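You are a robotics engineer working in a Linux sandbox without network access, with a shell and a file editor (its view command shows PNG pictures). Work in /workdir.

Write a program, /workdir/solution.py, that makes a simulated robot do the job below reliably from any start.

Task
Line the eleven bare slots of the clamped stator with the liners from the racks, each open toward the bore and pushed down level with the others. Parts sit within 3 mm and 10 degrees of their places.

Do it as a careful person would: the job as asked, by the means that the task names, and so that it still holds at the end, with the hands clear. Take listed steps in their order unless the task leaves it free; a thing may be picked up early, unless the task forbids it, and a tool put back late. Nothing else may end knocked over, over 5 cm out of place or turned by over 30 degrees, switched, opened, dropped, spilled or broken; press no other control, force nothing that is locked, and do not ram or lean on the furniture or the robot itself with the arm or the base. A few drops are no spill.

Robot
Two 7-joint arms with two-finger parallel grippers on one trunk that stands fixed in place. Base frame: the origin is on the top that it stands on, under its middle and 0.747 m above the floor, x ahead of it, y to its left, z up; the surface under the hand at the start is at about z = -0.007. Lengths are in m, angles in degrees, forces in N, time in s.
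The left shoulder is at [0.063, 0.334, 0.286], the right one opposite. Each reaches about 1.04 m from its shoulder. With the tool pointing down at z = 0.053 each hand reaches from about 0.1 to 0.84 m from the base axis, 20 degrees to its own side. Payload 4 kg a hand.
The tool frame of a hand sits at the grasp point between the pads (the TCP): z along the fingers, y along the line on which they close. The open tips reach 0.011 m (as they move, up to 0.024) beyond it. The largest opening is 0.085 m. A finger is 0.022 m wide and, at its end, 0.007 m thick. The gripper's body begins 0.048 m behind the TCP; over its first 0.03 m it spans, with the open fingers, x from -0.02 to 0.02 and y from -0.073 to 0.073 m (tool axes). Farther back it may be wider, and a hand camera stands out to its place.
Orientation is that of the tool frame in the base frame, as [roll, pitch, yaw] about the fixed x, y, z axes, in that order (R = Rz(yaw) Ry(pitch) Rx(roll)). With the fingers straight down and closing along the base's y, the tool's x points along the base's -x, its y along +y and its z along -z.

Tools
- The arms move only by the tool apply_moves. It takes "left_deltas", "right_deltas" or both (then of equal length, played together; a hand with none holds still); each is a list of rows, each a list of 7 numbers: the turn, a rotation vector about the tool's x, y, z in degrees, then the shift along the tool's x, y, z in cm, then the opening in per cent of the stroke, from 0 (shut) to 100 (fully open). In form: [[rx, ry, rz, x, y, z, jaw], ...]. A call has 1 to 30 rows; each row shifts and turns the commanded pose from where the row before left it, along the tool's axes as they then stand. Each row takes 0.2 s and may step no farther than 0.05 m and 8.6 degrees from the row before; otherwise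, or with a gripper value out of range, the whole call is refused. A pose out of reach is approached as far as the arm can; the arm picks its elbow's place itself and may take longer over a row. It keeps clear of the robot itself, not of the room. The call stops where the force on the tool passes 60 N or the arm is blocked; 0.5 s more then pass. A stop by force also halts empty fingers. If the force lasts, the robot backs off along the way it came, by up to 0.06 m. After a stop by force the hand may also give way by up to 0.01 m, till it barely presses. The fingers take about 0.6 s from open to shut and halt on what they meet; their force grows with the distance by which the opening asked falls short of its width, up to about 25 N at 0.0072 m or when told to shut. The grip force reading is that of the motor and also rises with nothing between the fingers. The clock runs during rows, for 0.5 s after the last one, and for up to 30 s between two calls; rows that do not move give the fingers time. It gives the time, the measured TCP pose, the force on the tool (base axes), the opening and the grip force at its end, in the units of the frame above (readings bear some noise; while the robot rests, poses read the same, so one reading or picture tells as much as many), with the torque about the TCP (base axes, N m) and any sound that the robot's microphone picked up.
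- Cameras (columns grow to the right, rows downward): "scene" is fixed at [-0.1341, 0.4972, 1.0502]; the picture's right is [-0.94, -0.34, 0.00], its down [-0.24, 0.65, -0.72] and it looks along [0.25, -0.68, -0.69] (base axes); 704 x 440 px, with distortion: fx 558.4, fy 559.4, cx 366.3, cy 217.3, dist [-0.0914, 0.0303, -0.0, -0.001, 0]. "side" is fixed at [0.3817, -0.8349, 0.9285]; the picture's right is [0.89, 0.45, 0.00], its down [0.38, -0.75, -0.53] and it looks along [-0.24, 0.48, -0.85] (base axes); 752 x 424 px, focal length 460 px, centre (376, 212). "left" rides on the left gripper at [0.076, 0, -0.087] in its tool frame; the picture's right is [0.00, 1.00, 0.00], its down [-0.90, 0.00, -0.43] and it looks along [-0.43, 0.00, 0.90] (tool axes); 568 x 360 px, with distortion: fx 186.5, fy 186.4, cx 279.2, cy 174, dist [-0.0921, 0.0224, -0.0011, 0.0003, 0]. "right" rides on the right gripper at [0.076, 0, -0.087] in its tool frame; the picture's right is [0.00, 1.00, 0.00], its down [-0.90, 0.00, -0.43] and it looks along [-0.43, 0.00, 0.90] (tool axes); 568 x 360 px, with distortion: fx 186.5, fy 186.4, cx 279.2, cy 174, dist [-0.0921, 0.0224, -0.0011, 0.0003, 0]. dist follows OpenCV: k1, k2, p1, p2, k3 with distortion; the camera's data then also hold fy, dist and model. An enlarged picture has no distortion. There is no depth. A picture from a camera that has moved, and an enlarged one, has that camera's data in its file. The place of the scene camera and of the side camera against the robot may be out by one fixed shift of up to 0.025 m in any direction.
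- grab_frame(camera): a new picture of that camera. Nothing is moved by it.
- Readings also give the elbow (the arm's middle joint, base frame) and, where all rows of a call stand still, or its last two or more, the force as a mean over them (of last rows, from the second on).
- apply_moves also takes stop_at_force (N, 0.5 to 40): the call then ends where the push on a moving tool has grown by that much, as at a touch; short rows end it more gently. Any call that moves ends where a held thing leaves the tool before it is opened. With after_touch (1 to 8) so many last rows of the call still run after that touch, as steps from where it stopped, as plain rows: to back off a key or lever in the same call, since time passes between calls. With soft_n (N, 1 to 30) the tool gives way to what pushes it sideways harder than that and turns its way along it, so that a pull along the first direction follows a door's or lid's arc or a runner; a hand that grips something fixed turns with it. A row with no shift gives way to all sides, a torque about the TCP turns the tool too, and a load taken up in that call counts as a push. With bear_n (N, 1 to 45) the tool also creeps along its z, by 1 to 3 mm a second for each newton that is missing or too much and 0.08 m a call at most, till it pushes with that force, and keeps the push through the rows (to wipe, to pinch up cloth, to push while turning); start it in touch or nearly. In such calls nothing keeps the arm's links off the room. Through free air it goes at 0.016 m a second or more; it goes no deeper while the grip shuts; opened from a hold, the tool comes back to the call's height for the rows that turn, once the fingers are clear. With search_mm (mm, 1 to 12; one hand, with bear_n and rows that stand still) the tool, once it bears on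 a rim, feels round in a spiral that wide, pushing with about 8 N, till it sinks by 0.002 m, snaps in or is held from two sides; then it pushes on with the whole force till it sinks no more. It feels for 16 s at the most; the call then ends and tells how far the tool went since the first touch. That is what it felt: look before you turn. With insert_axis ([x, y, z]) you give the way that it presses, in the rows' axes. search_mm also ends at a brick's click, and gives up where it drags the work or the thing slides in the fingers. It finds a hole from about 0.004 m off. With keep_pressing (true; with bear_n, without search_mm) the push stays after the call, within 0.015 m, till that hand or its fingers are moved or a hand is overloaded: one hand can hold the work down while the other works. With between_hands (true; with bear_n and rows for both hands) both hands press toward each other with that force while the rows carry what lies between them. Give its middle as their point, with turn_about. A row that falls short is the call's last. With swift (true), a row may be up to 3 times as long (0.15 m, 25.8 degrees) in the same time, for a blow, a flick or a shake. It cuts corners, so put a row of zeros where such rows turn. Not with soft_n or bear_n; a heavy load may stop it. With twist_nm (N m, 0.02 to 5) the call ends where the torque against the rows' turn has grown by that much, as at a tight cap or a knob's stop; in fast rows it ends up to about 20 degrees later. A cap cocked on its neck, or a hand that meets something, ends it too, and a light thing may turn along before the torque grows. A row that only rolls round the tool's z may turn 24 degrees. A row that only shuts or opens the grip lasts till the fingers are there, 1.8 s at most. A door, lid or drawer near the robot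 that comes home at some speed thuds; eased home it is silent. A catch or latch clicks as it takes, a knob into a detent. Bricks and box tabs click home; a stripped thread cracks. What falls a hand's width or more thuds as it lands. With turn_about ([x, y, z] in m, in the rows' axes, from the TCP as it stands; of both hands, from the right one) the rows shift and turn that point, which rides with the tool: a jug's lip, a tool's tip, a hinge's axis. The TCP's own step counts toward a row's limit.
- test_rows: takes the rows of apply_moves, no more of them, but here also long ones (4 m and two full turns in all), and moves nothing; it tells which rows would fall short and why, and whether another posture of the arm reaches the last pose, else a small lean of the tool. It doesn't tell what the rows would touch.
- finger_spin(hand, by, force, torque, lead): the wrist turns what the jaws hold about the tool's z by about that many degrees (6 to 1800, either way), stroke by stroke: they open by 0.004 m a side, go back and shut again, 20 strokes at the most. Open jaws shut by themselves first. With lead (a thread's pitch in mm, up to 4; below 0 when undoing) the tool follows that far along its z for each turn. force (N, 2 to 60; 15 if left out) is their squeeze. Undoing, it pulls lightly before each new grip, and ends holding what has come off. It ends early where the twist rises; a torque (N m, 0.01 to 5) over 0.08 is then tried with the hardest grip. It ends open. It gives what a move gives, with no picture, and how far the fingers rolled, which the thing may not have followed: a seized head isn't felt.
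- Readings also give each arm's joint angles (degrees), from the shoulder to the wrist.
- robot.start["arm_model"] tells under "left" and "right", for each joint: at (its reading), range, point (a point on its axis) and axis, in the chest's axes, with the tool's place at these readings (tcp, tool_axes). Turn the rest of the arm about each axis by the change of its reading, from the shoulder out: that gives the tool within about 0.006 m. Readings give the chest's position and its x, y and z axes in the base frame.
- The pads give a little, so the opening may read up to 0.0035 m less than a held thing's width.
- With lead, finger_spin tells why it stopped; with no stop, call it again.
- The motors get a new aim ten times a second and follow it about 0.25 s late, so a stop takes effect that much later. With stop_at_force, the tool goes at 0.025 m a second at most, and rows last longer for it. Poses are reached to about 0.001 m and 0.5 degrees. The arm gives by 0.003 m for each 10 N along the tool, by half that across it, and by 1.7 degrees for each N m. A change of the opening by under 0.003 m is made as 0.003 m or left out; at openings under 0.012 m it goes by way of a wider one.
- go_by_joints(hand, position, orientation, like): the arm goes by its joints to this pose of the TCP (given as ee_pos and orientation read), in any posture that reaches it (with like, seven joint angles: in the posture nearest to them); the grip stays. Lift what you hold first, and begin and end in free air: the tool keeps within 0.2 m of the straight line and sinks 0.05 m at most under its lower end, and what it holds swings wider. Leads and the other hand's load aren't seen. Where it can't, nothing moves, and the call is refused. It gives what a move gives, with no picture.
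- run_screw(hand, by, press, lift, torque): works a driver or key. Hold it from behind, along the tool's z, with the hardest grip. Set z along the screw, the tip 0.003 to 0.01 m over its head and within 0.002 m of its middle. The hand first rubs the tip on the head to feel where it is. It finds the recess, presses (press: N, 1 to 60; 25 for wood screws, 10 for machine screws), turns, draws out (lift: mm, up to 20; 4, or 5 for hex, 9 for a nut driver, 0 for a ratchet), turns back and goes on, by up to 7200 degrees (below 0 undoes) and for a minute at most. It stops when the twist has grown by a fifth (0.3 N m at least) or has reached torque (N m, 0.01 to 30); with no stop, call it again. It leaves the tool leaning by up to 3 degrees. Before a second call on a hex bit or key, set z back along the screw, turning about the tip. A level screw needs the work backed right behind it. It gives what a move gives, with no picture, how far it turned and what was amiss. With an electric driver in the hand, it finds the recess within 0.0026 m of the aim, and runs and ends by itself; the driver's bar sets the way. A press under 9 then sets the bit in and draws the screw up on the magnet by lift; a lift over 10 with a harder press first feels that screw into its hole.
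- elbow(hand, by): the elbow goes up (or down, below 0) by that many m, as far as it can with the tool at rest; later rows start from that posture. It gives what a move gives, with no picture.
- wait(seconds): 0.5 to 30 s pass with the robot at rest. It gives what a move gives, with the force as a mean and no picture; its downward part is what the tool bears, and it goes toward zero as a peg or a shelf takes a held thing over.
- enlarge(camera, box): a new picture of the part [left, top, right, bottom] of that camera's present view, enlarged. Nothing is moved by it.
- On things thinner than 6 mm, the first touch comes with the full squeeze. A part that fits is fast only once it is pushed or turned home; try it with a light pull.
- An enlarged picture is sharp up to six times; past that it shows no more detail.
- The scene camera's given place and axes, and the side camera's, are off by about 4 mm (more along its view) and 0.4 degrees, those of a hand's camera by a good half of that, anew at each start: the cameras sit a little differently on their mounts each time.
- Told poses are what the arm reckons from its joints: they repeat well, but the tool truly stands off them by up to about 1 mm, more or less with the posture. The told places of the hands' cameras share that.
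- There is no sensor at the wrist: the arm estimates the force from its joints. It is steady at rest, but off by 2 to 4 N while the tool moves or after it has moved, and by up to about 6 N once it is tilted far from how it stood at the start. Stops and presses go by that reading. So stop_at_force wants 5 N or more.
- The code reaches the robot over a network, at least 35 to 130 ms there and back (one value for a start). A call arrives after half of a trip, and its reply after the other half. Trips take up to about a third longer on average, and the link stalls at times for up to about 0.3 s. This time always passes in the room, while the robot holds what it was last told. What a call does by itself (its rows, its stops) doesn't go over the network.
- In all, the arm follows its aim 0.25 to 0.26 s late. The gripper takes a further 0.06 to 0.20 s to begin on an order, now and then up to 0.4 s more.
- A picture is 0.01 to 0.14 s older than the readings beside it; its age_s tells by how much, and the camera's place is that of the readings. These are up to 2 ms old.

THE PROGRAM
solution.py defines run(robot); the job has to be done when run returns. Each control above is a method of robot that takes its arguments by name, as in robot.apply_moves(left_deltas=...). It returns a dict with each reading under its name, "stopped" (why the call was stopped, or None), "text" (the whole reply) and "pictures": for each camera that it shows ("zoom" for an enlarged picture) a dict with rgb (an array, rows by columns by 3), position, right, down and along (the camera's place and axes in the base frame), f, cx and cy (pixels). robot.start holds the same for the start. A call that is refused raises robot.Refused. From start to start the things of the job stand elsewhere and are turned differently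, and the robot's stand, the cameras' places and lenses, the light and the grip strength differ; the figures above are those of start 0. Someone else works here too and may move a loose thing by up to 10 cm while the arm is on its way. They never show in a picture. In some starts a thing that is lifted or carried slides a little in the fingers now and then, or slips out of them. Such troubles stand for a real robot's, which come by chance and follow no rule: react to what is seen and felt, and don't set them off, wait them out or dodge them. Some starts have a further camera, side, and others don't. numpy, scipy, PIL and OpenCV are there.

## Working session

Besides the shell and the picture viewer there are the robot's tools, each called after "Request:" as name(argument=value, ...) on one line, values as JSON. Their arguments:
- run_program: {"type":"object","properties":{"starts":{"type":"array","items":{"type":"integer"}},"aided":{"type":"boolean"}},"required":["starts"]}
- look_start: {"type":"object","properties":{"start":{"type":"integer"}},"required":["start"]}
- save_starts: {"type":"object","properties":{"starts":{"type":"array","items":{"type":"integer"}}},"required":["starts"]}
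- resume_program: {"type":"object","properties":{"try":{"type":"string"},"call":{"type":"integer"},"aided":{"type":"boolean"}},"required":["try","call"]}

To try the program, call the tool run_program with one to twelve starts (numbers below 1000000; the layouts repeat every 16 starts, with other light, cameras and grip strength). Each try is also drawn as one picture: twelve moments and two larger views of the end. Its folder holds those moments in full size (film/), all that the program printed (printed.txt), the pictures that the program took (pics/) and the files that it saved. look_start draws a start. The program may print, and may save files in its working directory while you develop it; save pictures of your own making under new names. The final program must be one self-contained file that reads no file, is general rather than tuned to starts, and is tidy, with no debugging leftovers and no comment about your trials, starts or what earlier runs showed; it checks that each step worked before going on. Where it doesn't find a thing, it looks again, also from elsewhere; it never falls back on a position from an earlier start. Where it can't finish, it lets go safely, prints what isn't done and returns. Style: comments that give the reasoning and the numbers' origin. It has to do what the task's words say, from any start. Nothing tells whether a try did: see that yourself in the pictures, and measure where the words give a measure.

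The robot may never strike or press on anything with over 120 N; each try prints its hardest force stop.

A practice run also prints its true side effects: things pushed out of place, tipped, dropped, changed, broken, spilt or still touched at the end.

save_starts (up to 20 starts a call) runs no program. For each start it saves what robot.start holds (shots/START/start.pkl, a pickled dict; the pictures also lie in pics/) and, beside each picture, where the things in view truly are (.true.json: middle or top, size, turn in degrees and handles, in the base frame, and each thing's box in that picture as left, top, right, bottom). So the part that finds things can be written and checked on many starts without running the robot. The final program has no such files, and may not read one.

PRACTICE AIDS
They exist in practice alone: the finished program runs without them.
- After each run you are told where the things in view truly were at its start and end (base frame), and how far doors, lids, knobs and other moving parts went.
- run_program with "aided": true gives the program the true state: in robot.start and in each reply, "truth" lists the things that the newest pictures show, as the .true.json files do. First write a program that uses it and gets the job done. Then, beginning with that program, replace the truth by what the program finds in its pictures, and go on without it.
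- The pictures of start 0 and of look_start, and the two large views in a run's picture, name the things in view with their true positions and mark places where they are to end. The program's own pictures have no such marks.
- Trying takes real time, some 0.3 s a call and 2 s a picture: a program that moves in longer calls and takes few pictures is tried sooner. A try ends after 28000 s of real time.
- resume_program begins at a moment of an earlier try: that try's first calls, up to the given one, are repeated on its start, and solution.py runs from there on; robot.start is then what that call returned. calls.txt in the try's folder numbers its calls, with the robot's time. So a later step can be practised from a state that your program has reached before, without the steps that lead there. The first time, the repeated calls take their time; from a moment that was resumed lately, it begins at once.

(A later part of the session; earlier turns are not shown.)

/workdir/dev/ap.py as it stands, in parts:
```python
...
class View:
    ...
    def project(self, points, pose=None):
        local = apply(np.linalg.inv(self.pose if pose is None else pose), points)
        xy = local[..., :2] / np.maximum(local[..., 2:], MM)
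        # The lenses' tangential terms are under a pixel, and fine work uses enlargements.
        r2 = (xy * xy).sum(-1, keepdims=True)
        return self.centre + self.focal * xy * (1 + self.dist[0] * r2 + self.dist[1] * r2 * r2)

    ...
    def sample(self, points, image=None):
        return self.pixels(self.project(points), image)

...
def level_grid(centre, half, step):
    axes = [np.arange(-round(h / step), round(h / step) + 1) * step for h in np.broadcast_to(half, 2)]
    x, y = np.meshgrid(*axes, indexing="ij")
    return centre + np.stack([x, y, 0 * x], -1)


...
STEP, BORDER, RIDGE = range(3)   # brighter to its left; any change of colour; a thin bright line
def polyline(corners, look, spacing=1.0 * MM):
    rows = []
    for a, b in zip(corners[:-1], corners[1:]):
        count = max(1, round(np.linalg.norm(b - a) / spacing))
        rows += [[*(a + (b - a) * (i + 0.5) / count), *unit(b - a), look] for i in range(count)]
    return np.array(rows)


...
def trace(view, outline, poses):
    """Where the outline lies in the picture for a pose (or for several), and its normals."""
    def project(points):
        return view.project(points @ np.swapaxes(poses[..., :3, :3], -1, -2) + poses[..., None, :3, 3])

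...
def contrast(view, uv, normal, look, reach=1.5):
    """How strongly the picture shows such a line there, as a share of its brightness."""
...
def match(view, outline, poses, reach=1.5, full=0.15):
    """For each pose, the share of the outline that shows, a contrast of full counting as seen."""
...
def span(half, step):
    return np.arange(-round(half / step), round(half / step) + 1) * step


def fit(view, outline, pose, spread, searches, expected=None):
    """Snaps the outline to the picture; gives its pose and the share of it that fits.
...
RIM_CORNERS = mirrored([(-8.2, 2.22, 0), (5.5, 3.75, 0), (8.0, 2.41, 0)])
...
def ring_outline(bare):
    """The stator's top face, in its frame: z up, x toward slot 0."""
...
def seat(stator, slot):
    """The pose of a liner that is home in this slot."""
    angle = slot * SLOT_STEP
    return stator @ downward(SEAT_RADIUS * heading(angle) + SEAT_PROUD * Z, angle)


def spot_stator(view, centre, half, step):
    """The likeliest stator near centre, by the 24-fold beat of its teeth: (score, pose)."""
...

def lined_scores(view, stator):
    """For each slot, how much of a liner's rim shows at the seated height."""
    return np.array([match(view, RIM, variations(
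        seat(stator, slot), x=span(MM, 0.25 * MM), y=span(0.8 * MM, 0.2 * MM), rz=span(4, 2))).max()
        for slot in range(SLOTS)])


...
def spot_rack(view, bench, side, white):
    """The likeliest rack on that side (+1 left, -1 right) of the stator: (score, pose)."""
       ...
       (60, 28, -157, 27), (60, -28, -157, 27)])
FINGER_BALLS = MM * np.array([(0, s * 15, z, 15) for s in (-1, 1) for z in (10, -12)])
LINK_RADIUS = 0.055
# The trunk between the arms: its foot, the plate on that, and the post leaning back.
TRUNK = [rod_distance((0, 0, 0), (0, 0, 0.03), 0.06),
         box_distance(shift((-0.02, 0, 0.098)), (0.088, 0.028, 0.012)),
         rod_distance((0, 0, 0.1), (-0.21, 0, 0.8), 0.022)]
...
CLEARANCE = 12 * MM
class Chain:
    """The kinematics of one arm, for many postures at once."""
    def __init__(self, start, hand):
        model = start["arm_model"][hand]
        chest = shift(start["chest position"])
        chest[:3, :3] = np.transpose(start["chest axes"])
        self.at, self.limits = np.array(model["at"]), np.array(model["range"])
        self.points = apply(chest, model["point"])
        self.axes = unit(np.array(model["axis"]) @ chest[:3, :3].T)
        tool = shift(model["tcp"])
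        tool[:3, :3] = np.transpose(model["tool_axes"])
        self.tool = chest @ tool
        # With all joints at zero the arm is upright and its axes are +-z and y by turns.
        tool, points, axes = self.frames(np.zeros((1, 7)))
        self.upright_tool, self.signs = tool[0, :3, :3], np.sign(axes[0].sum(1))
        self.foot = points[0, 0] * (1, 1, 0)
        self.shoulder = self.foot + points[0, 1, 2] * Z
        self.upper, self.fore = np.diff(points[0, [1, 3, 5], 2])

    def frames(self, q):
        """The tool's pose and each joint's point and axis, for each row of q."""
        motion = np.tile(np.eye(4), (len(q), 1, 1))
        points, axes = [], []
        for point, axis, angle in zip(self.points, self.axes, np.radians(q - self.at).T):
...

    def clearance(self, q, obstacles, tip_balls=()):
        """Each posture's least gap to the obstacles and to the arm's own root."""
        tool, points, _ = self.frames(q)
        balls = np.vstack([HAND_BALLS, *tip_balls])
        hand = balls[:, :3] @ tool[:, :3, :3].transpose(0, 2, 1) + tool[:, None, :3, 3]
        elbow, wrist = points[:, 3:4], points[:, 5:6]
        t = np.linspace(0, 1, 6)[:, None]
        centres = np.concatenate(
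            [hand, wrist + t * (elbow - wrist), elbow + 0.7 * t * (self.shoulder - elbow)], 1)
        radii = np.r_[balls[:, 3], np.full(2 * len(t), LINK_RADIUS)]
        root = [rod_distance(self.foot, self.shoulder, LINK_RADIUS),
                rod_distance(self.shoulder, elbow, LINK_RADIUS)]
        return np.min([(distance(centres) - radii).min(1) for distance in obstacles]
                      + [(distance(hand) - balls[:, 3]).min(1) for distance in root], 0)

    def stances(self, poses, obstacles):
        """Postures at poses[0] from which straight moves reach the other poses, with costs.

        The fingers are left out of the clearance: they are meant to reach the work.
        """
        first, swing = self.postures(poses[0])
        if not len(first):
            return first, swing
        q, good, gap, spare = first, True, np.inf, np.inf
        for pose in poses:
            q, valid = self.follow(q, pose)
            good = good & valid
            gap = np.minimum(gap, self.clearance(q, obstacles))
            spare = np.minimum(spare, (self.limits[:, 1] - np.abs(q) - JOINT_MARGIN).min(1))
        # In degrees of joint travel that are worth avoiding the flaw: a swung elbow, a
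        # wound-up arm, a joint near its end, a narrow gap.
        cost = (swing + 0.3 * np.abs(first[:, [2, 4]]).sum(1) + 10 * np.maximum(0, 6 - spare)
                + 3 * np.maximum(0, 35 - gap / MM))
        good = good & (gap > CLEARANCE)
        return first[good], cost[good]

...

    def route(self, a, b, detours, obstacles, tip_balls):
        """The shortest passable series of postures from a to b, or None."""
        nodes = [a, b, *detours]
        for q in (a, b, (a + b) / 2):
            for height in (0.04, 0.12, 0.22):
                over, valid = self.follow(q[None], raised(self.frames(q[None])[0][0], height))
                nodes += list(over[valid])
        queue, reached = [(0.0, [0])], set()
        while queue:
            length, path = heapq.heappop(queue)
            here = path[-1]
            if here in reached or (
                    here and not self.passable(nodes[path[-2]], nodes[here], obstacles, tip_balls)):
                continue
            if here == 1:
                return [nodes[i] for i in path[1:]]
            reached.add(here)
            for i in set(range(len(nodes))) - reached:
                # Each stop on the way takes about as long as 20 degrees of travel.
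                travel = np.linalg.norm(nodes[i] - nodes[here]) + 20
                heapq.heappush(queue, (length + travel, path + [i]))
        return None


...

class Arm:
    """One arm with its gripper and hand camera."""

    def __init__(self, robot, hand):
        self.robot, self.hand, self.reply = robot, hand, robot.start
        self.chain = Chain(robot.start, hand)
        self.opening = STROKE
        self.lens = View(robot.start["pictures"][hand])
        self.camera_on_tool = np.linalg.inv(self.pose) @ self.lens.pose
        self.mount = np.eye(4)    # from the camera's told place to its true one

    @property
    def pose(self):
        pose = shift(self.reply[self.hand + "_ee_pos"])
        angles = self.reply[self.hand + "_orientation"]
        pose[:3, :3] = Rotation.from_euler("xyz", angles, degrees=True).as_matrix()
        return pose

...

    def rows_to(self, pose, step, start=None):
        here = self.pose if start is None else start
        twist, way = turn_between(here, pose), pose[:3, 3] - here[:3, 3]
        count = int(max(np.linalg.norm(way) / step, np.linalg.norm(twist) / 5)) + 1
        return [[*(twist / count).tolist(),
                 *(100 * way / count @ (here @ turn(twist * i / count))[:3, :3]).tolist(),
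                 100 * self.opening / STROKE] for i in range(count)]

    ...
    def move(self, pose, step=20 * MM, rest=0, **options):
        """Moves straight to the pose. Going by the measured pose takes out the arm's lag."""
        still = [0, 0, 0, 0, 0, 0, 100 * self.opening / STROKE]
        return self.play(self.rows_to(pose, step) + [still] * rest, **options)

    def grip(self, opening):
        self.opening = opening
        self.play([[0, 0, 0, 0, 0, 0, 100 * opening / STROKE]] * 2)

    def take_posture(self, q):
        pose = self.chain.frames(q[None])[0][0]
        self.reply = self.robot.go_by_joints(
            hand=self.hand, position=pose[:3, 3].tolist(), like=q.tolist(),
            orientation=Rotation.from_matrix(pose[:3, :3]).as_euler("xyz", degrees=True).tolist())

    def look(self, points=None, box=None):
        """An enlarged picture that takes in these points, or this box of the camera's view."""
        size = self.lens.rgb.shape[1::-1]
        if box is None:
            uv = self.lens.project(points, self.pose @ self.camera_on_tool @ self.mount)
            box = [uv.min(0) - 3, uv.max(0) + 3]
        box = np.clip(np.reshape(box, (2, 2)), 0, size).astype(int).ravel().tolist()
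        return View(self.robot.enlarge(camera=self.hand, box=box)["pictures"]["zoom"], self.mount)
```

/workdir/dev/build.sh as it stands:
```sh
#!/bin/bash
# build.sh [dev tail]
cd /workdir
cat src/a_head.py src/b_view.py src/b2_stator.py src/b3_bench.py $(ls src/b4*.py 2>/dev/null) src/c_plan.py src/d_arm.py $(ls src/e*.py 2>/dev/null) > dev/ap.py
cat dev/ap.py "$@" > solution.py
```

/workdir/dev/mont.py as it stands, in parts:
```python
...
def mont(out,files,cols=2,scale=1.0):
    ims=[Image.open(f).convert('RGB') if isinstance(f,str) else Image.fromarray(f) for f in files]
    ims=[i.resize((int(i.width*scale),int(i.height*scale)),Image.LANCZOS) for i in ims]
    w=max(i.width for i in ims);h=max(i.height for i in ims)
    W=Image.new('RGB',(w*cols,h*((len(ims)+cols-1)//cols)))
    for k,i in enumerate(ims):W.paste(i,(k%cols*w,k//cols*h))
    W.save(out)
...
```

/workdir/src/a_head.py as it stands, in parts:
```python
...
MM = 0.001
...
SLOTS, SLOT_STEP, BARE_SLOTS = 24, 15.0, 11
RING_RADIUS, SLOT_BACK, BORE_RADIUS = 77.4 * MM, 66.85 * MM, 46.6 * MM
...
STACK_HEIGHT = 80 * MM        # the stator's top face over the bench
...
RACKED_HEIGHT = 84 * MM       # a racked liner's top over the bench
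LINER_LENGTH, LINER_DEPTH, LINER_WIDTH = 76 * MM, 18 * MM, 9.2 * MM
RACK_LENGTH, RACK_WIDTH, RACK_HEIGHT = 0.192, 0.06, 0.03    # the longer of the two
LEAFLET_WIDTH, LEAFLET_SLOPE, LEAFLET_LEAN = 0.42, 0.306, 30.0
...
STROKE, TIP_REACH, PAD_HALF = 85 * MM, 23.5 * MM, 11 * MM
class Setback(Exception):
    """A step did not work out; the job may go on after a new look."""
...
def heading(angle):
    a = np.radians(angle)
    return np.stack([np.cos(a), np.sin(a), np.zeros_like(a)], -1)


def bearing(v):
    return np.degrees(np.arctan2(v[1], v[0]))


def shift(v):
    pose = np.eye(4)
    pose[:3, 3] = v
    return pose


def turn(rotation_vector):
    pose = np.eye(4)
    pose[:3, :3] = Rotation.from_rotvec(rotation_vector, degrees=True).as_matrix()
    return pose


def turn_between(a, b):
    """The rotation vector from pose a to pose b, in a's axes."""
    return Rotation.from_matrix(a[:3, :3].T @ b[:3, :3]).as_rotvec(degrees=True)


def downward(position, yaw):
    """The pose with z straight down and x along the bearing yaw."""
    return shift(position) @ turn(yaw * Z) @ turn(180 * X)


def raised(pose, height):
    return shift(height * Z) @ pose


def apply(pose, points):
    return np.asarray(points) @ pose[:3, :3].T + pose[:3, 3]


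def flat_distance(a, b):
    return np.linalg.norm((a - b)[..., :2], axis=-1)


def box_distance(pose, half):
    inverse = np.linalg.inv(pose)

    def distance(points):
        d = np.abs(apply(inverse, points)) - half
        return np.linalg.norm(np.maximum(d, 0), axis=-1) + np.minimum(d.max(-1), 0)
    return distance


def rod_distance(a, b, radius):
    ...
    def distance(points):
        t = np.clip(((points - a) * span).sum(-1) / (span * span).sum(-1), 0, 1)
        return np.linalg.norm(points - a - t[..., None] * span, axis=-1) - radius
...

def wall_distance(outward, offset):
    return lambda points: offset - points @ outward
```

View /workdir/pics/m.png

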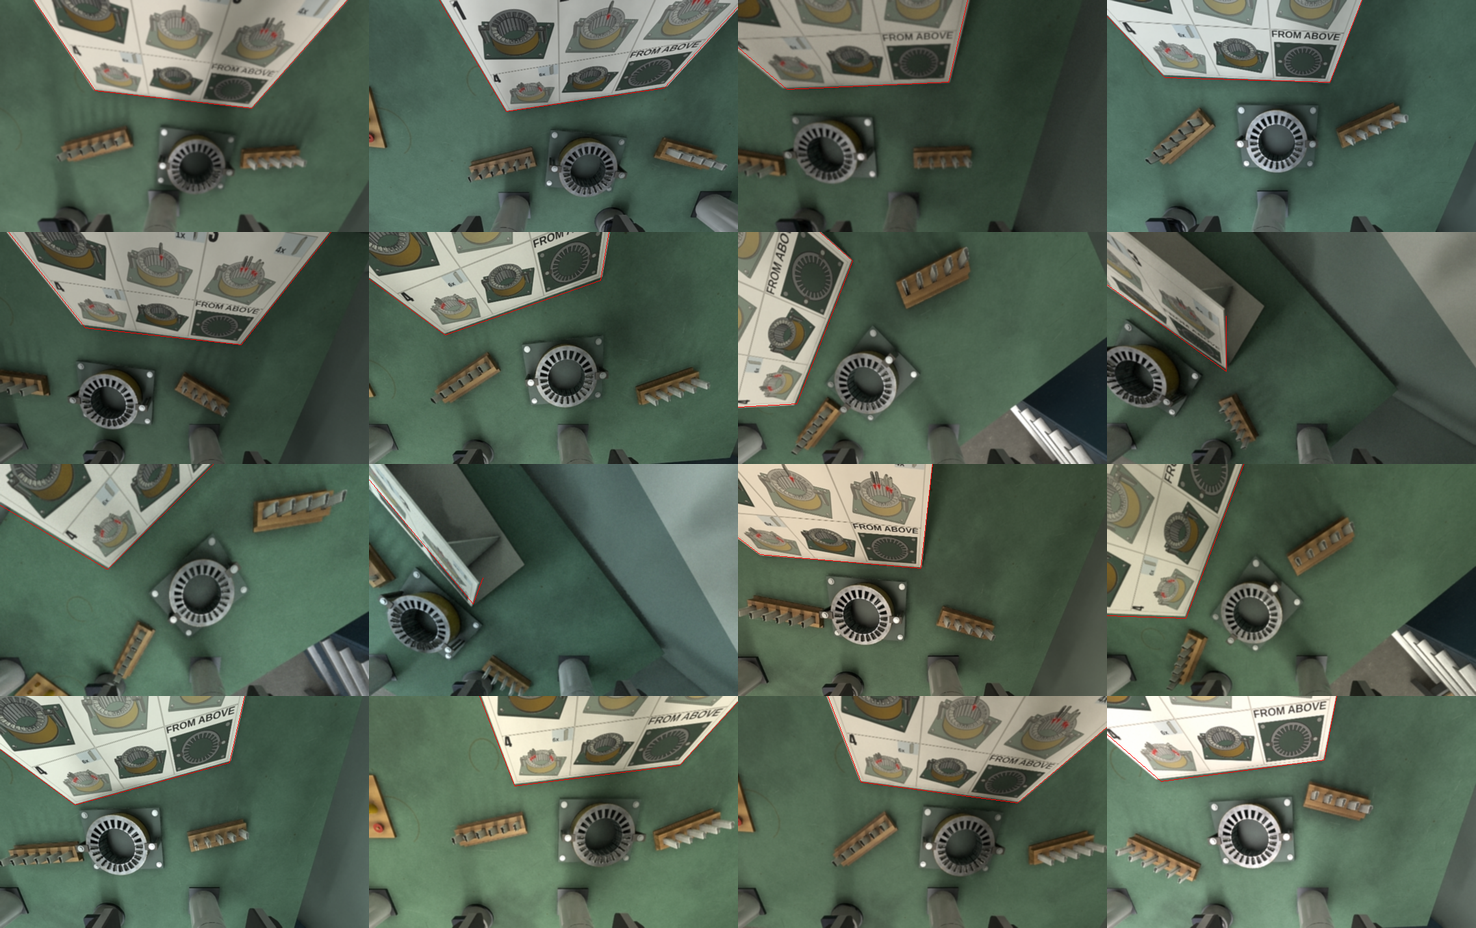

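```bash
cd /workdir && df -h . | tail -1 && ls runs/004_start4/pics | head -8 && cat > src/b4_liner.py <<'E'
# ---------------------------------------------------------------- liners and fingers

def spot_rims(view, pose, half, yaws):
    """The poses of the upright liners whose rims show level with this pose, clearest first."""
    step = 0.25 * MM
    local = level_grid(np.zeros(3), half, step)
    uv = view.project(apply(pose, local))
    scores = np.zeros((len(yaws), *local.shape[:2]), np.float32)
    sides = [polyline(ends, RIDGE, 0.8 * MM) for ends in zip(RIM_CORNERS, RIM_CORNERS[1:])]
    for side in sides:
        strength = contrast(view, uv, trace(view, side, pose)[1][0], RIDGE)
        # All five sides count alike: the short ones tell which way the liner is open.
        share = np.tanh(strength.clip(0) / 0.15) / len(side) / len(sides)
        for score, yaw in zip(scores, yaws):
            for offset in np.rint(apply(turn(yaw * Z), side[:, :3])[:, :2] / step).astype(int):
                score += np.roll(share, -offset, (0, 1))
    found = []
    while scores.max() > 0.5:
        k, i, j = np.unravel_index(scores.argmax(), scores.shape)
        found.append(pose @ shift(local[i, j]) @ turn(yaws[k] * Z))
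        scores[:, flat_distance(local, local[i, j]) < 22 * MM] = 0
    return found


E
cat > src/e_job.py <<'E'
# ---------------------------------------------------------------- the workplace

class Workplace:
    """What has been seen on the bench, and the arms' ways through it."""

    def __init__(self, robot):
        self.arms = [Arm(robot, hand) for hand in ("left", "right")]
        self.stator = self.bench = self.leaflet = self.white = None
        self.racks, self.liners, self.bare = [], [], []

    def other(self, arm):
        return self.arms[arm is self.arms[0]]

    def fixtures(self, arm):
        """What the arm keeps clear of wherever it works."""
        root = self.other(arm).chain
        found = TRUNK + [rod_distance(root.foot, root.shoulder + 0.1 * Z, LINK_RADIUS + 0.01)]
        if self.bench is not None:
            # A wall stands 0.35 m or more behind the stator.
            ahead, origin = self.bench[:3, 0], self.bench[:3, 3]
            found += [wall_distance(ahead, origin @ ahead + 0.34), wall_distance(-Z, -origin[2])]
        if self.leaflet is None:
            return found + [wall_distance(-Z, -0.28)]   # above the leaflet, wherever it is
        return found + [leaflet_distance(self.leaflet)]

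    def parts(self):
        """What only the fingers may come near, and only on purpose."""
        found = [box_distance(rack, (RACK_WIDTH / 2, RACK_LENGTH / 2, RACKED_HEIGHT)) for rack in self.racks]
        if self.bench is not None:
            found.append(box_distance(self.bench, (0.08, 0.12, 0.1)))   # the stator with its clamps
        return found

    def travel(self, arm, posture):
        other = self.other(arm)
        obstacles = self.fixtures(arm) + self.parts() + other.chain.body(other.joints)
        route = arm.chain.route(arm.joints, posture, obstacles, arm.tip_balls())
        if route is None:
            raise Setback(f"no free way for the {arm.hand} arm")
        for q in route:
            arm.take_posture(q)

    def make_way(self, arm, postures):
        """Parks the other arm away from these postures and from the ways between them."""
        idle = self.other(arm)
        stops = [arm.joints, *postures]
        swept = [rod for a, b in zip(stops, stops[1:]) for q in np.linspace(a, b, 5)[1:]
                 for rod in arm.chain.body(q)]
        options = np.vstack([idle.joints, idle.chain.rests])
        room = np.minimum(idle.chain.clearance(options, swept, idle.tip_balls(), root=False), 0.07)
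        cost = np.linalg.norm(options - idle.joints, axis=1) - 5000 * room
        cost[1:][idle.chain.clearance(options[1:], self.fixtures(idle)) < CLEARANCE] = np.inf
        for choice in np.argsort(cost):
            if choice == 0:
                return
            try:
                return self.travel(idle, options[choice])
            except Setback:
                continue

    def go_to_any(self, poses, arms=None):
        """Takes the arm that gets there most easily to one of the poses, and gives that arm."""
        options = [(cost + 0.5 * np.linalg.norm(q - arm.joints), arm, q)
                   for arm in arms or self.arms for pose in poses
                   for q, cost in zip(*arm.chain.stances([pose], self.fixtures(arm), arm.tip_balls()))]
        for _, arm, q in sorted(options, key=lambda option: option[0])[:12]:
            try:
                self.make_way(arm, [q])
                self.travel(arm, q)
                return arm
            except Setback:
                continue
        raise Setback("no arm gets to a place to look from")

    def watch(self, point, height):
        """Brings a hand camera that high over the point, and gives its arm."""
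        poses = []
        for yaw in range(0, 360, 30):
            # The view that is free of the fingers has its middle 7 degrees off the tool's axis.
            camera = downward(point + height * (Z + 0.12 * heading(yaw)), yaw)
            poses.append(camera @ shift(-self.arms[0].camera_on_tool[:3, 3]))
        return self.go_to_any(poses)

    def find_stator(self):
        for arm in self.arms:
            arm.move(raised(arm.pose, max(0, 0.42 - arm.pose[2, 3])), 40 * MM)
        sightings = []
        for arm, side in zip(self.arms, (1, -1)):
            self.go_to_any([downward((0.25, side * 0.2, 0.45), 0)], [arm])
            arm.calibrate()
            middle = np.array([0.27, side * 0.22, STACK_HEIGHT])
            sightings.append(spot_stator(arm.look(disc(middle, 0.4)), middle, 0.4, 2 * MM))
        _, stator = max(sightings, key=lambda sighting: sighting[0])
        arm = self.watch(stator[:3, 3], 0.36)
        view = arm.look(disc(stator[:3, 3], RING_RADIUS + 8 * MM))
        stator, share = locate_stator(view, stator[:3, 3])
        scores = lined_scores(view, stator)
        print(share, np.round(scores, 2))
        bare = np.argsort(scores)[:BARE_SLOTS]
        middle = round(bearing(heading(bare * SLOT_STEP).sum(0)) / SLOT_STEP)
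        self.stator = stator @ turn(middle * SLOT_STEP * Z)
        self.bare = sorted(((bare - middle + SLOTS // 2) % SLOTS - SLOTS // 2).tolist())
        self.bench = raised(self.stator, -STACK_HEIGHT)
        # The stator's grey face shows the light's colour cast.
        face = np.nanmedian(view.sample(disc(stator[:3, 3], 72 * MM)), 0)
        self.white = face / face.mean()

    def find_leaflet(self):
        middle = apply(self.bench, 0.18 * X)
        view = self.watch(middle, 0.53).look(disc(middle, 0.4))
        self.leaflet, share = find_leaflet(view, self.bench)
        print('leaflet', share)

    def find_liners(self):
        racks, self.liners = [], []
        for side in (-1, 1):
            middle = apply(self.bench, side * 0.28 * Y)
            view = self.watch(middle, 0.5).look(disc(middle, 0.3))
            score, rack = spot_rack(view, self.bench, side, self.white)
            racks.append(rack)
            tops = rack @ downward(RACKED_HEIGHT * Z, 0)
            arm = self.watch(tops[:3, 3], 0.28)
            for end in (-1, 1):
                half = tops @ shift(end * 0.055 * Y)
                view = arm.look(disc(half[:3, 3], 0.06))
                for liner in spot_rims(view, half, (0.04, 0.075), np.r_[span(12, 3), 180 + span(12, 3)]):
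                    if all(flat_distance(liner[:3, 3], known[:3, 3]) > 0.015 for known in self.liners):
                        self.liners.append(liner)
            print('rack', score, len(self.liners))
        self.racks = racks


E
python3 - <<'E'
p='/workdir/src/a_head.py';s=open(p).read()
s=s.replace('''def box_distance(''','''def disc(centre, radius):
    return centre + radius * heading(np.arange(0, 360, 10))


def box_distance(''')
s=s.replace('''def wall_distance(outward, offset):
    return lambda points: offset - points @ outward
''','''def wall_distance(outward, offset):
    return lambda points: offset - points @ outward


def leaflet_distance(pose):
    """The leaflet is a wedge: a box whose front is cut off by the leaning face."""
    box = box_distance(pose @ shift(0.1 * X), (0.1, LEAFLET_WIDTH / 2, 0.27))
    face = (pose @ turn(LEAFLET_LEAN * Y))[:3, 0]
    return lambda points: np.maximum(box(points), (pose[:3, 3] - points) @ face)
''')
open(p,'w').write(s)

p='/workdir/src/b2_stator.py';s=open(p).read()
s=s.replace('''def lined_scores(''','''def locate_stator(view, centre):
    """The stator's pose and the share of its outline that fits; its size tells the height."""
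    outline = ring_outline([])
    guesses = np.array([spot_stator(view, centre + height * Z, 0.09, 0.7 * MM)[1]
                        for height in span(21 * MM, 3 * MM)])
    guess = guesses[match(view, outline, guesses).argmax()]
    return fit(view, outline, guess, (10, 10, 10, 0.01, 0.01, 1), (1.5, 1, 0.7))


def lined_scores(''')
open(p,'w').write(s)

p='/workdir/src/c_plan.py';s=open(p).read()
s=s.replace('''FINGER_BALLS = MM * np.array([(0, s * 15, z, 15) for s in (-1, 1) for z in (10, -12)])
''','')
s=s.replace('''        self.upper, self.fore = np.diff(points[0, [1, 3, 5], 2])
''','''        self.upper, self.fore = np.diff(points[0, [1, 3, 5], 2])
        # Drawn-in postures high over the bench, to park in or to pass through.
        options = [self.stances([downward(self.foot + 0.2 * heading(yaw) + 0.45 * Z, yaw)], [])
                   for yaw in range(-90, 91, 30)]
        self.rests = np.array([q[cost.argmin()] for q, cost in options if len(q)])
''')
s=s.replace('''    def clearance(self, q, obstacles, tip_balls=()):''','''    def body(self, q):
        """The arm in that posture, as obstacles for the other one."""
        (tool,), (points,), _ = self.frames(q[None])
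        return [rod_distance(self.shoulder, points[3], LINK_RADIUS),
                rod_distance(points[3], points[5], LINK_RADIUS),
                rod_distance(points[5], apply(tool, -0.04 * Z), 0.075),
                rod_distance(*apply(tool, [(0.07, 0, -0.11), (0.06, 0, -0.16)]), 0.05)]

    def clearance(self, q, obstacles, tip_balls=(), root=True):''')
s=s.replace('''        root = [rod_distance(self.foot, self.shoulder, LINK_RADIUS),
                rod_distance(self.shoulder, elbow, LINK_RADIUS)]
        return np.min([(distance(centres) - radii).min(1) for distance in obstacles]
                      + [(distance(hand) - balls[:, 3]).min(1) for distance in root], 0)
''','''        gaps = [(distance(centres) - radii).min(1) for distance in obstacles]
        if root:
            gaps += [(rod_distance(self.shoulder, end, LINK_RADIUS)(hand) - balls[:, 3]).min(1)
                     for end in (self.foot, elbow)]
        return np.min(gaps, 0)
''')
s=s.replace('''    def stances(self, poses, obstacles):
        """Postures at poses[0] from which straight moves reach the other poses, with costs.

        The fingers are left out of the clearance: they are meant to reach the work.
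        """''','''    def stances(self, poses, obstacles, tip_balls=()):
        """Postures at poses[0] from which straight moves reach the other poses, with costs."""''')
s=s.replace("self.clearance(q, obstacles))","self.clearance(q, obstacles, tip_balls))")
s=s.replace("def route(self, a, b, detours, obstacles","def route(self, a, b, obstacles").replace("[a, b, *detours]","[a, b, *self.rests]")
open(p,'w').write(s)

p='/workdir/src/d_arm.py';s=open(p).read()
s=s.replace('''true one
''','''true one
        self.held = None          # the pose of the liner in the fingers, in the tool frame
''')
s=s.replace('''    def rows_to(''','''    def tip_balls(self):
        """Balls that cover the fingers as they stand, and what they hold."""
        balls = finger_balls(self.width)
        if self.held is not None:
            balls += [(*apply(self.held, z * Z), 11 * MM) for z in np.linspace(0, LINER_LENGTH - 5 * MM, 6)]
        return balls

    def calibrate(self):
        for opening in (STROKE, 0.045, 0.018):
            self.grip(opening)
            self.look(apply(self.pose, [(x, y, z) for x in (0.011,) for y in (-opening / 2 - 0.018, opening / 2 + 0.018) for z in (-0.03, 0.03)]))

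    def rows_to(''')
s=s.replace('''class Arm:''','''def finger_balls(opening):
    return [(0, side * (opening / 2 + y), z, 14 * MM)
            for side in (-1, 1) for y, z in ((4 * MM, 12 * MM), (9 * MM, -10 * MM))]


class Arm:''')
s=s.replace('''            uv = self.lens.project(points, self.pose @ self.camera_on_tool @ self.mount)
''','''            uv = self.lens.project(points, self.pose @ self.camera_on_tool @ self.mount)
''')
open(p,'w').write(s)
E
cat > dev/rec.py <<'E'

# ---- dev recorder
import pickle as _pk, traceback as _tb
class _Rec:
    def __init__(s, robot):
        s._r = robot; s.start = robot.start; s.Refused = robot.Refused; s.log = []
    def __getattr__(s, name):
        def call(**kw):
            try:
                r = getattr(s._r, name)(**kw)
            except s._r.Refused as e:
                s.log.append((name, kw, str(e))); raise
            d = dict(r); d['pictures'] = {k: {**v, 'rgb': cv2.imencode('.png', v['rgb'])[1]} for k, v in r.get('pictures', {}).items()}
            d['who'] = [f.name for f in _tb.extract_stack()[-6:-1]]
            s.log.append((name, kw, d)); s.last = r
            return r
        return call
_run = run
def run(robot):
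    np.set_printoptions(precision=2, suppress=True, linewidth=200)
    rec = _Rec(robot)
    try:
        _run(rec)
    except Exception:
        print(_tb.format_exc())
    _pk.dump((robot.start, rec.log), open('rec.pkl', 'wb'))
    print(' ' * 3000)
E
cat > dev/x1.py <<'E'
def run(robot):
    w = Workplace(robot)
    w.find_stator(); w.find_leaflet(); w.find_liners()
    print(w.stator[:3,3], bearing(w.stator[:,0]), w.bare, robot.last['time'])
    L = sorted(w.liners, key=lambda l: flat_distance(l[:3,3], w.stator[:3,3]))
    for liner, pitch, slot in zip(L[1::2], (0, 20, -20), (0, 3, -5)):
        G = shift((.002,0,.012))@turn(-pitch*Y)@shift((0,0,-.01))
        S = seat(w.stator, slot)
        opts = []
        for arm in w.arms:
            a, ca = arm.chain.stances([raised(liner@G, h) for h in (.105, 0)], w.fixtures(arm))
            b, cb = arm.chain.stances([raised(S@G, h) for h in (.105, 0.03)], w.fixtures(arm))
            if len(a) and len(b): opts.append((ca.min()+cb.min(), arm, a[ca.argmin()], b[cb.argmin()]))
        if not opts: continue
        _, arm, a, b = min(opts, key=lambda o: o[0])
        w.make_way(arm, [a, b]); w.travel(arm, a)
        arm.move(raised(liner@G, .045))
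        view = arm.look(apply(liner, [(-.03,-.055,0),(.03,.055,0)]))
        T = min([t for t in robot.last['truth'] if 'slot liner' in t['name']], key=lambda t: flat_distance(np.array(t['centre']), liner[:3,3]))
        true = downward([*T['centre'][:2], T['foot_top_z'][1]], T['yaw']+90)
        print('err', (liner-true)[:3,3]*1e3, [(l-true)[:3,3]*1e3 for l in spot_rims(view, liner, .022, span(12,3))])
        arm.move(raised(true@G, .03)); arm.move(true@G, 4*MM, stop_at_force=8)
        box = lambda: apply(arm.pose@np.linalg.inv(G), [(-.014,0,-.008),(.03,-.05,.1),(.03,.05,.1)])
        arm.grip(0); arm.look(box())
        arm.move(raised(true@G, .105), 10*MM); arm.held = np.linalg.inv(G); arm.look(box())
        w.travel(arm, b)
        for h in (.098, .088, .078):
            arm.move(raised(S@G, h)); arm.look(box())
            print('lag', (arm.pose-raised(S@G, h))[:3,3]*1e3, turn_between(S@G, arm.pose))
        arm.move(raised(S@G, .105)); w.travel(arm, a)
        for h in (.08,.06,.045): arm.move(raised(true@G, h))
        print(arm.move(raised(true@G, .002), 4*MM, stop_at_force=8), robot.last['time'])
        arm.grip(.018); arm.held = None; arm.move(raised(true@G, .105))
E
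dev/build.sh dev/x1.py dev/rec.py && python3 - <<'E'
import sys,pickle;sys.path.insert(0,'dev')
from ap import *
st=pickle.load(open('shots/0/start.pkl','rb'))
print(Chain(st,'left').rests.round(),Chain(st,'right').rests.round())
E
```

```text
/dev/vda        252G  1.7G   80G   3% /
000_left.json
000_left.png
000_right.json
000_right.png
000_scene.json
000_scene.png
000_side.json
000_side.png
[[ 88. -15.  -1.  92.  -0. 102.   1.]
 [ 58. -15.  -1.  92.  -0. 102.   1.]
 [ 28. -15.  -1.  92.  -0. 102.   1.]
 [ -2. -15.  -1.  92.  -0. 102.   1.]
 [-32. -15.  -1.  92.  -0. 102.   1.]
 [-62. -15.  -1.  92.  -0. 102.   1.]
 [-92. -15.  -1.  92.  -0. 102.   1.]] [[-88. -15.   2.  93.   0. 102.  -1.]
 [-58. -15.   2.  93.   0. 102.  -1.]
 [-28. -15.   2.  93.   0. 102.  -1.]
 [  2. -15.   2.  93.   0. 102.  -1.]
 [ 32. -15.   2.  93.   0. 102.  -1.]
 [ 62. -15.   2.  93.   0. 102.  -1.]
 [ 92. -15.   2.  93.   0. 102.  -1.]]
```

Request:
run_program(starts=[0,4,9,8], aided=true)

```text
start 0: the program ran to its end; ended at 46 s after 33 calls; force stops 0; side effects: none; picture: runs/009_start0/film.png
truly, at the start (base frame, m): short slot liner middle [0.25, -0.073, 0.039], turned -76.0 degrees; short slot liner middle [0.258, -0.104, 0.039], turned -76.0 degrees; short slot liner middle [0.265, -0.135, 0.039], turned -76.0 degrees; short slot liner middle [0.273, -0.166, 0.039], turned -76.0 degrees; short slot liner middle [0.28, -0.197, 0.039], turned -76.0 degrees; short slot liner middle [0.288, -0.228, 0.039], turned -76.0 degrees; short slot liner middle [0.223, -0.589, 0.039], turned -87.0 degrees; short slot liner middle [0.225, -0.621, 0.039], turned -87.0 degrees; short slot liner middle [0.226, -0.653, 0.039], turned -87.0 degrees; short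 slot liner middle [0.228, -0.685, 0.039], turned -87.0 degrees; short slot liner middle [0.23, -0.717, 0.039], turned -87.0 degrees; short liner rack middle [0.226, -0.653, 0.008], turned -87.0 degrees; yellow capacitor middle [0.351, 0.168, 0.031], turned -96.0 degrees; long brass nut middle [0.401, 0.163, 0.011], turned -96.0 degrees; long brass nut middle [0.407, 0.212, 0.011], turned -96.0 degrees; red fibre washer middle [0.302, 0.174, 0.011], turned -96.0 degrees
truly, at the end (base frame, m): short slot liner middle [0.25, -0.073, 0.039], turned -76.0 degrees; short slot liner middle [0.258, -0.104, 0.039], turned -76.0 degrees; short slot liner middle [0.265, -0.135, 0.039], turned -76.0 degrees; short slot liner middle [0.273, -0.166, 0.039], turned -76.0 degrees; short slot liner middle [0.28, -0.197, 0.039], turned -76.0 degrees; short slot liner middle [0.288, -0.228, 0.039], turned -76.0 degrees; short slot liner middle [0.223, -0.589, 0.039], turned -87.0 degrees; short slot liner middle [0.225, -0.621, 0.039], turned -87.0 degrees; short slot liner middle [0.226, -0.653, 0.039], turned -87.0 degrees; short slot liner middle [0.228, -0.685, 0.039], turned -87.0 degrees; short slot liner middle [0.23, -0.717, 0.039], turned -87.0 degrees; short liner rack middle [0.226, -0.653, 0.008], turned -87.0 degrees; long liner rack middle [0.269, -0.151, 0.008], turned -76.0 degrees; lining leaflet middle [0.483, -0.384, 0.126], turned -96.0 degrees; yellow capacitor middle [0.351, 0.168, 0.031], turned -96.0 degrees; red fibre washer middle [0.302, 0.174, 0.011], turned -96.0 degrees

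start 4: the program ran to its end; ended at 47 s after 32 calls; force stops 0; side effects: none; picture: runs/009_start4/film.png
truly, at the start (base frame, m): short slot liner middle [0.265, 0.315, 0.043], turned -97.0 degrees; short slot liner middle [0.261, 0.283, 0.043], turned -97.0 degrees; short slot liner middle [0.257, 0.251, 0.043], turned -97.0 degrees; short slot liner middle [0.253, 0.22, 0.043], turned -97.0 degrees; short slot liner middle [0.249, 0.188, 0.043], turned -97.0 degrees; short slot liner middle [0.244, 0.156, 0.043], turned -97.0 degrees; short slot liner middle [0.251, -0.264, 0.043], turned -120.0 degrees; short slot liner middle [0.235, -0.292, 0.043], turned -120.0 degrees; short slot liner middle [0.219, -0.319, 0.043], turned -120.0 degrees; short slot liner middle [0.203, -0.347, 0.043], turned -120.0 degrees; short slot liner middle [0.187, -0.374, 0.043], turned -120.0 degrees; lining leaflet middle [0.477, -0.215, 0.13], turned -96.0 degrees; short liner rack middle [0.219, -0.319, 0.012], turned -120.0 degrees; long liner rack middle [0.255, 0.235, 0.012], turned -97.0 degrees
truly, at the end (base frame, m): short slot liner middle [0.265, 0.315, 0.043], turned -97.0 degrees; short slot liner middle [0.261, 0.283, 0.043], turned -97.0 degrees; short slot liner middle [0.257, 0.251, 0.043], turned -97.0 degrees; short slot liner middle [0.253, 0.22, 0.043], turned -97.0 degrees; short slot liner middle [0.249, 0.188, 0.043], turned -97.0 degrees; short slot liner middle [0.244, 0.156, 0.043], turned -97.0 degrees; short slot liner middle [0.251, -0.264, 0.043], turned -120.0 degrees; short slot liner middle [0.235, -0.292, 0.043], turned -120.0 degrees; short slot liner middle [0.219, -0.319, 0.043], turned -120.0 degrees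; short slot liner middle [0.203, -0.347, 0.043], turned -120.0 degrees; short slot liner middle [0.187, -0.374, 0.043], turned -120.0 degrees; long liner rack middle [0.255, 0.235, 0.012], turned -97.0 degrees; short liner rack middle [0.219, -0.319, 0.012], turned -120.0 degrees; lining leaflet middle [0.477, -0.215, 0.13], turned -96.0 degrees; yellow capacitor middle [0.351, 0.537, 0.035], turned -97.0 degrees; red fibre washer middle [0.301, 0.543, 0.015], turned -97.0 degrees

start 9: the program ran to its end; ended at 54 s after 34 calls; force stops 0; side effects: none; picture: runs/009_start9/film.png
truly, at the start (base frame, m): short slot liner middle [0.496, 0.265, 0.044], turned -156.0 degrees; short slot liner middle [0.466, 0.252, 0.044], turned -156.0 degrees; short slot liner middle [0.437, 0.239, 0.044], turned -156.0 degrees; short slot liner middle [0.408, 0.226, 0.044], turned -156.0 degrees; short slot liner middle [0.379, 0.213, 0.044], turned -156.0 degrees; short slot liner middle [0.35, 0.2, 0.044], turned -156.0 degrees; short slot liner middle [0.084, -0.061, 0.044], turned -130.0 degrees; short slot liner middle [0.063, -0.086, 0.044], turned -130.0 degrees; short slot liner middle [0.043, -0.11, 0.044], turned -130.0 degrees; short slot liner middle [0.022, -0.134, 0.044], turned -130.0 degrees; short slot liner middle [0.001, -0.159, 0.044], turned -130.0 degrees; lining leaflet middle [0.5, 0.015, 0.13], turned -145.0 degrees; long liner rack middle [0.423, 0.233, 0.013], turned -156.0 degrees; short liner rack middle [0.043, -0.11, 0.013], turned -130.0 degrees
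truly, at the end (base frame, m): short slot liner middle [0.496, 0.265, 0.044], turned -156.0 degrees; short slot liner middle [0.466, 0.252, 0.044], turned -156.0 degrees; short slot liner middle [0.437, 0.239, 0.044], turned -156.0 degrees; short slot liner middle [0.408, 0.226, 0.044], turned -156.0 degrees; short slot liner middle [0.379, 0.213, 0.044], turned -156.0 degrees; short slot liner middle [0.35, 0.2, 0.044], turned -156.0 degrees; short slot liner middle [0.084, -0.061, 0.044], turned -130.0 degrees; short slot liner middle [0.063, -0.086, 0.044], turned -130.0 degrees; short slot liner middle [0.043, -0.11, 0.044], turned -130.0 degrees; short slot liner middle [0.022, -0.134, 0.044], turned -130.0 degrees; short slot liner middle [0.001, -0.159, 0.044], turned -130.0 degrees; long liner rack middle [0.423, 0.233, 0.013], turned -156.0 degrees; lining leaflet middle [0.5, 0.015, 0.13], turned -145.0 degrees

start 8: the program ran to its end; ended at 44 s after 32 calls; force stops 0; side effects: none; picture: runs/009_start8/film.png
truly, at the start (base frame, m): short slot liner middle [0.073, -0.058, 0.046], turned -31.0 degrees; short slot liner middle [0.1, -0.075, 0.046], turned -31.0 degrees; short slot liner middle [0.127, -0.091, 0.046], turned -31.0 degrees; short slot liner middle [0.155, -0.107, 0.046], turned -31.0 degrees; short slot liner middle [0.182, -0.124, 0.046], turned -31.0 degrees; short slot liner middle [0.21, -0.14, 0.046], turned -31.0 degrees; short slot liner middle [0.492, -0.441, 0.046], turned -82.0 degrees; short slot liner middle [0.496, -0.472, 0.046], turned -82.0 degrees; short slot liner middle [0.5, -0.504, 0.046], turned -82.0 degrees; short slot liner middle [0.505, -0.536, 0.046], turned -82.0 degrees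; short slot liner middle [0.509, -0.567, 0.046], turned -82.0 degrees; lining leaflet middle [0.588, -0.165, 0.132], turned -51.0 degrees; short liner rack middle [0.5, -0.504, 0.015], turned -82.0 degrees
truly, at the end (base frame, m): short slot liner middle [0.073, -0.058, 0.046], turned -31.0 degrees; short slot liner middle [0.1, -0.075, 0.046], turned -31.0 degrees; short slot liner middle [0.127, -0.091, 0.046], turned -31.0 degrees; short slot liner middle [0.155, -0.107, 0.046], turned -31.0 degrees; short slot liner middle [0.182, -0.124, 0.046], turned -31.0 degrees; short slot liner middle [0.21, -0.14, 0.046], turned -31.0 degrees; short slot liner middle [0.492, -0.441, 0.046], turned -82.0 degrees; short slot liner middle [0.496, -0.472, 0.046], turned -82.0 degrees; short slot liner middle [0.5, -0.504, 0.046], turned -82.0 degrees; short slot liner middle [0.505, -0.536, 0.046], turned -82.0 degrees; short slot liner middle [0.509, -0.567, 0.046], turned -82.0 degrees; long liner rack middle [0.141, -0.099, 0.015], turned -31.0 degrees; short liner rack middle [0.5, -0.504, 0.015], turned -82.0 degrees; lining leaflet middle [0.588, -0.165, 0.132], turned -51.0 degrees; yellow capacitor middle [-0.021, 0.208, 0.038], turned -50.0 degrees; long brass nut middle [0.018, 0.24, 0.018], turned -50.0 degrees
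```

```bash
cd /workdir && for s in 0 4 9 8; do cat runs/009_start$s/printed.txt | sed 's/ *$//'; done; cat > dev/ld.py <<'E'
import pickle,cv2,glob,numpy as np
def load(d):
    if '/' not in d: d='/workdir/runs/'+d
    st,log=pickle.load(open(d+'/rec.pkl','rb'))
    return st,log
def pic(e):
    p=dict(e[2]['pictures']['zoom'] if 'zoom' in e[2]['pictures'] else list(e[2]['pictures'].values())[0]);p['rgb']=cv2.imdecode(p['rgb'],1);return p
def zooms(log): return [(i,e) for i,e in enumerate(log) if e[0]=='enlarge' and isinstance(e[2],dict)]
E
python3 - <<'E'
import sys;sys.path.insert(0,'dev')
from ld import *;from mont import mont
st,log=load('009_start0')
for i,e in enumerate(log):print(i,e[0],e[1].get('box',''),e[2].get('time'),e[2]['who'][-3:])
print(log[4][2].keys())
mont('pics/m.png',[pic(e)['rgb'] for i,e in zooms(log)],4,.75)
E
```

```text
0.6666666666666666 [0.   0.01 0.02 0.   0.01 0.01 0.36 0.07 0.03 0.09 0.09 0.31 0.45 0.47 0.56 0.63 0.74 0.79 0.79 0.   0.   0.   0.   0.01]
leaflet 0.840869
rack 0.6036173822743973 5
rack 0.7831473664331189 11
Traceback (most recent call last):
  File "solution.py", line 837, in run
    _run(rec)
    ~~~~^^^^^
  File "solution.py", line 785, in run
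    print(w.stator[:3,3], bearing(w.stator[:,0]), w.bare, robot.last['time'])
                                                          ~~~~~~~~~~^^^^^^^^
KeyError: 'time'


0.7470238095238095 [0.01 0.01 0.02 0.01 0.01 0.03 0.51 0.46 0.49 0.5  0.47 0.57 0.44 0.58 0.77 0.77 0.84 0.92 0.96 0.02 0.06 0.01 0.04 0.  ]
leaflet 0.8795177
rack 0.64559810444292 5
rack 0.7610731911279737 11
Traceback (most recent call last):
  File "solution.py", line 837, in run
    _run(rec)
    ~~~~^^^^^
  File "solution.py", line 785, in run
    print(w.stator[:3,3], bearing(w.stator[:,0]), w.bare, robot.last['time'])
                                                          ~~~~~~~~~~^^^^^^^^
KeyError: 'time'


0.7351190476190477 [0.03 0.02 0.03 0.48 0.41 0.41 0.39 0.37 0.3  0.41 0.66 0.6  0.73 0.68 0.92 0.94 0.06 0.02 0.03 0.02 0.02 0.03 0.02 0.04]
leaflet 0.73215455
rack 0.6212655485841747 5
rack 0.7284983395421525 11
Traceback (most recent call last):
  File "solution.py", line 837, in run
    _run(rec)
    ~~~~^^^^^
  File "solution.py", line 785, in run
    print(w.stator[:3,3], bearing(w.stator[:,0]), w.bare, robot.last['time'])
                                                          ~~~~~~~~~~^^^^^^^^
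KeyError: 'time'


0.6994047619047619 [0.02 0.01 0.03 0.03 0.03 0.06 0.04 0.03 0.04 0.32 0.09 0.1  0.21 0.19 0.37 0.39 0.38 0.4  0.45 0.5  0.56 0.59 0.01 0.02]
leaflet 0.68719894
rack 0.6135546007774769 5
rack 0.7545453486944383 11
Traceback (most recent call last):
  File "solution.py", line 837, in run
    _run(rec)
    ~~~~^^^^^
  File "solution.py", line 785, in run
    print(w.stator[:3,3], bearing(w.stator[:,0]), w.bare, robot.last['time'])
                                                          ~~~~~~~~~~^^^^^^^^
KeyError: 'time'


0 apply_moves  1.0 ['find_stator', 'move', 'play']
1 apply_moves  2.0 ['find_stator', 'move', 'play']
2 go_by_joints  11.5 ['go_to_any', 'travel', 'take_posture']
3 apply_moves  12.5 ['calibrate', 'grip', 'play']
4 enlarge [141, 183, 412, 252] None ['find_stator', 'calibrate', 'look']
5 apply_moves  14.0 ['calibrate', 'grip', 'play']
6 enlarge [183, 183, 370, 254] None ['find_stator', 'calibrate', 'look']
7 apply_moves  15.5 ['calibrate', 'grip', 'play']
8 enlarge [212, 183, 340, 255] None ['find_stator', 'calibrate', 'look']
9 enlarge [98, 0, 441, 242] None ['run', 'find_stator', 'look']
10 go_by_joints  19.1 ['go_to_any', 'travel', 'take_posture']
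11 go_by_joints  22.4 ['go_to_any', 'travel', 'take_posture']
12 apply_moves  23.4 ['calibrate', 'grip', 'play']
13 enlarge [143, 183, 416, 253] None ['find_stator', 'calibrate', 'look']
14 apply_moves  24.9 ['calibrate', 'grip', 'play']
15 enlarge [185, 183, 373, 254] None ['find_stator', 'calibrate', 'look']
16 apply_moves  26.4 ['calibrate', 'grip', 'play']
17 enlarge [215, 183, 344, 255] None ['find_stator', 'calibrate', 'look']
18 enlarge [116, 0, 460, 242] None ['run', 'find_stator', 'look']
19 go_by_joints  30.0 ['go_to_any', 'travel', 'take_posture']
20 enlarge [231, 57, 328, 158] None ['run', 'find_stator', 'look']
21 go_by_joints  33.1 ['go_to_any', 'travel', 'take_posture']
22 enlarge [131, 0, 427, 229] None ['run', 'find_leaflet', 'look']
23 go_by_joints  37.8 ['go_to_any', 'travel', 'take_posture']
24 enlarge [161, 0, 398, 210] None ['run', 'find_liners', 'look']
25 go_by_joints  40.1 ['go_to_any', 'travel', 'take_posture']
26 enlarge [257, 99, 341, 180] None ['run', 'find_liners', 'look']
27 enlarge [212, 21, 307, 123] None ['run', 'find_liners', 'look']
28 go_by_joints  43.4 ['go_to_any', 'travel', 'take_posture']
29 enlarge [161, 0, 397, 210] None ['run', 'find_liners', 'look']
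30 go_by_joints  45.7 ['go_to_any', 'travel', 'take_posture']
31 enlarge [210, 93, 295, 176] None ['run', 'find_liners', 'look']
32 enlarge [261, 31, 353, 130] None ['run', 'find_liners', 'look']
dict_keys(['stopped', 'text', '1.97 times; it has an f, cx and cy of its own', 'truth', 'pictures', 'who'])
```

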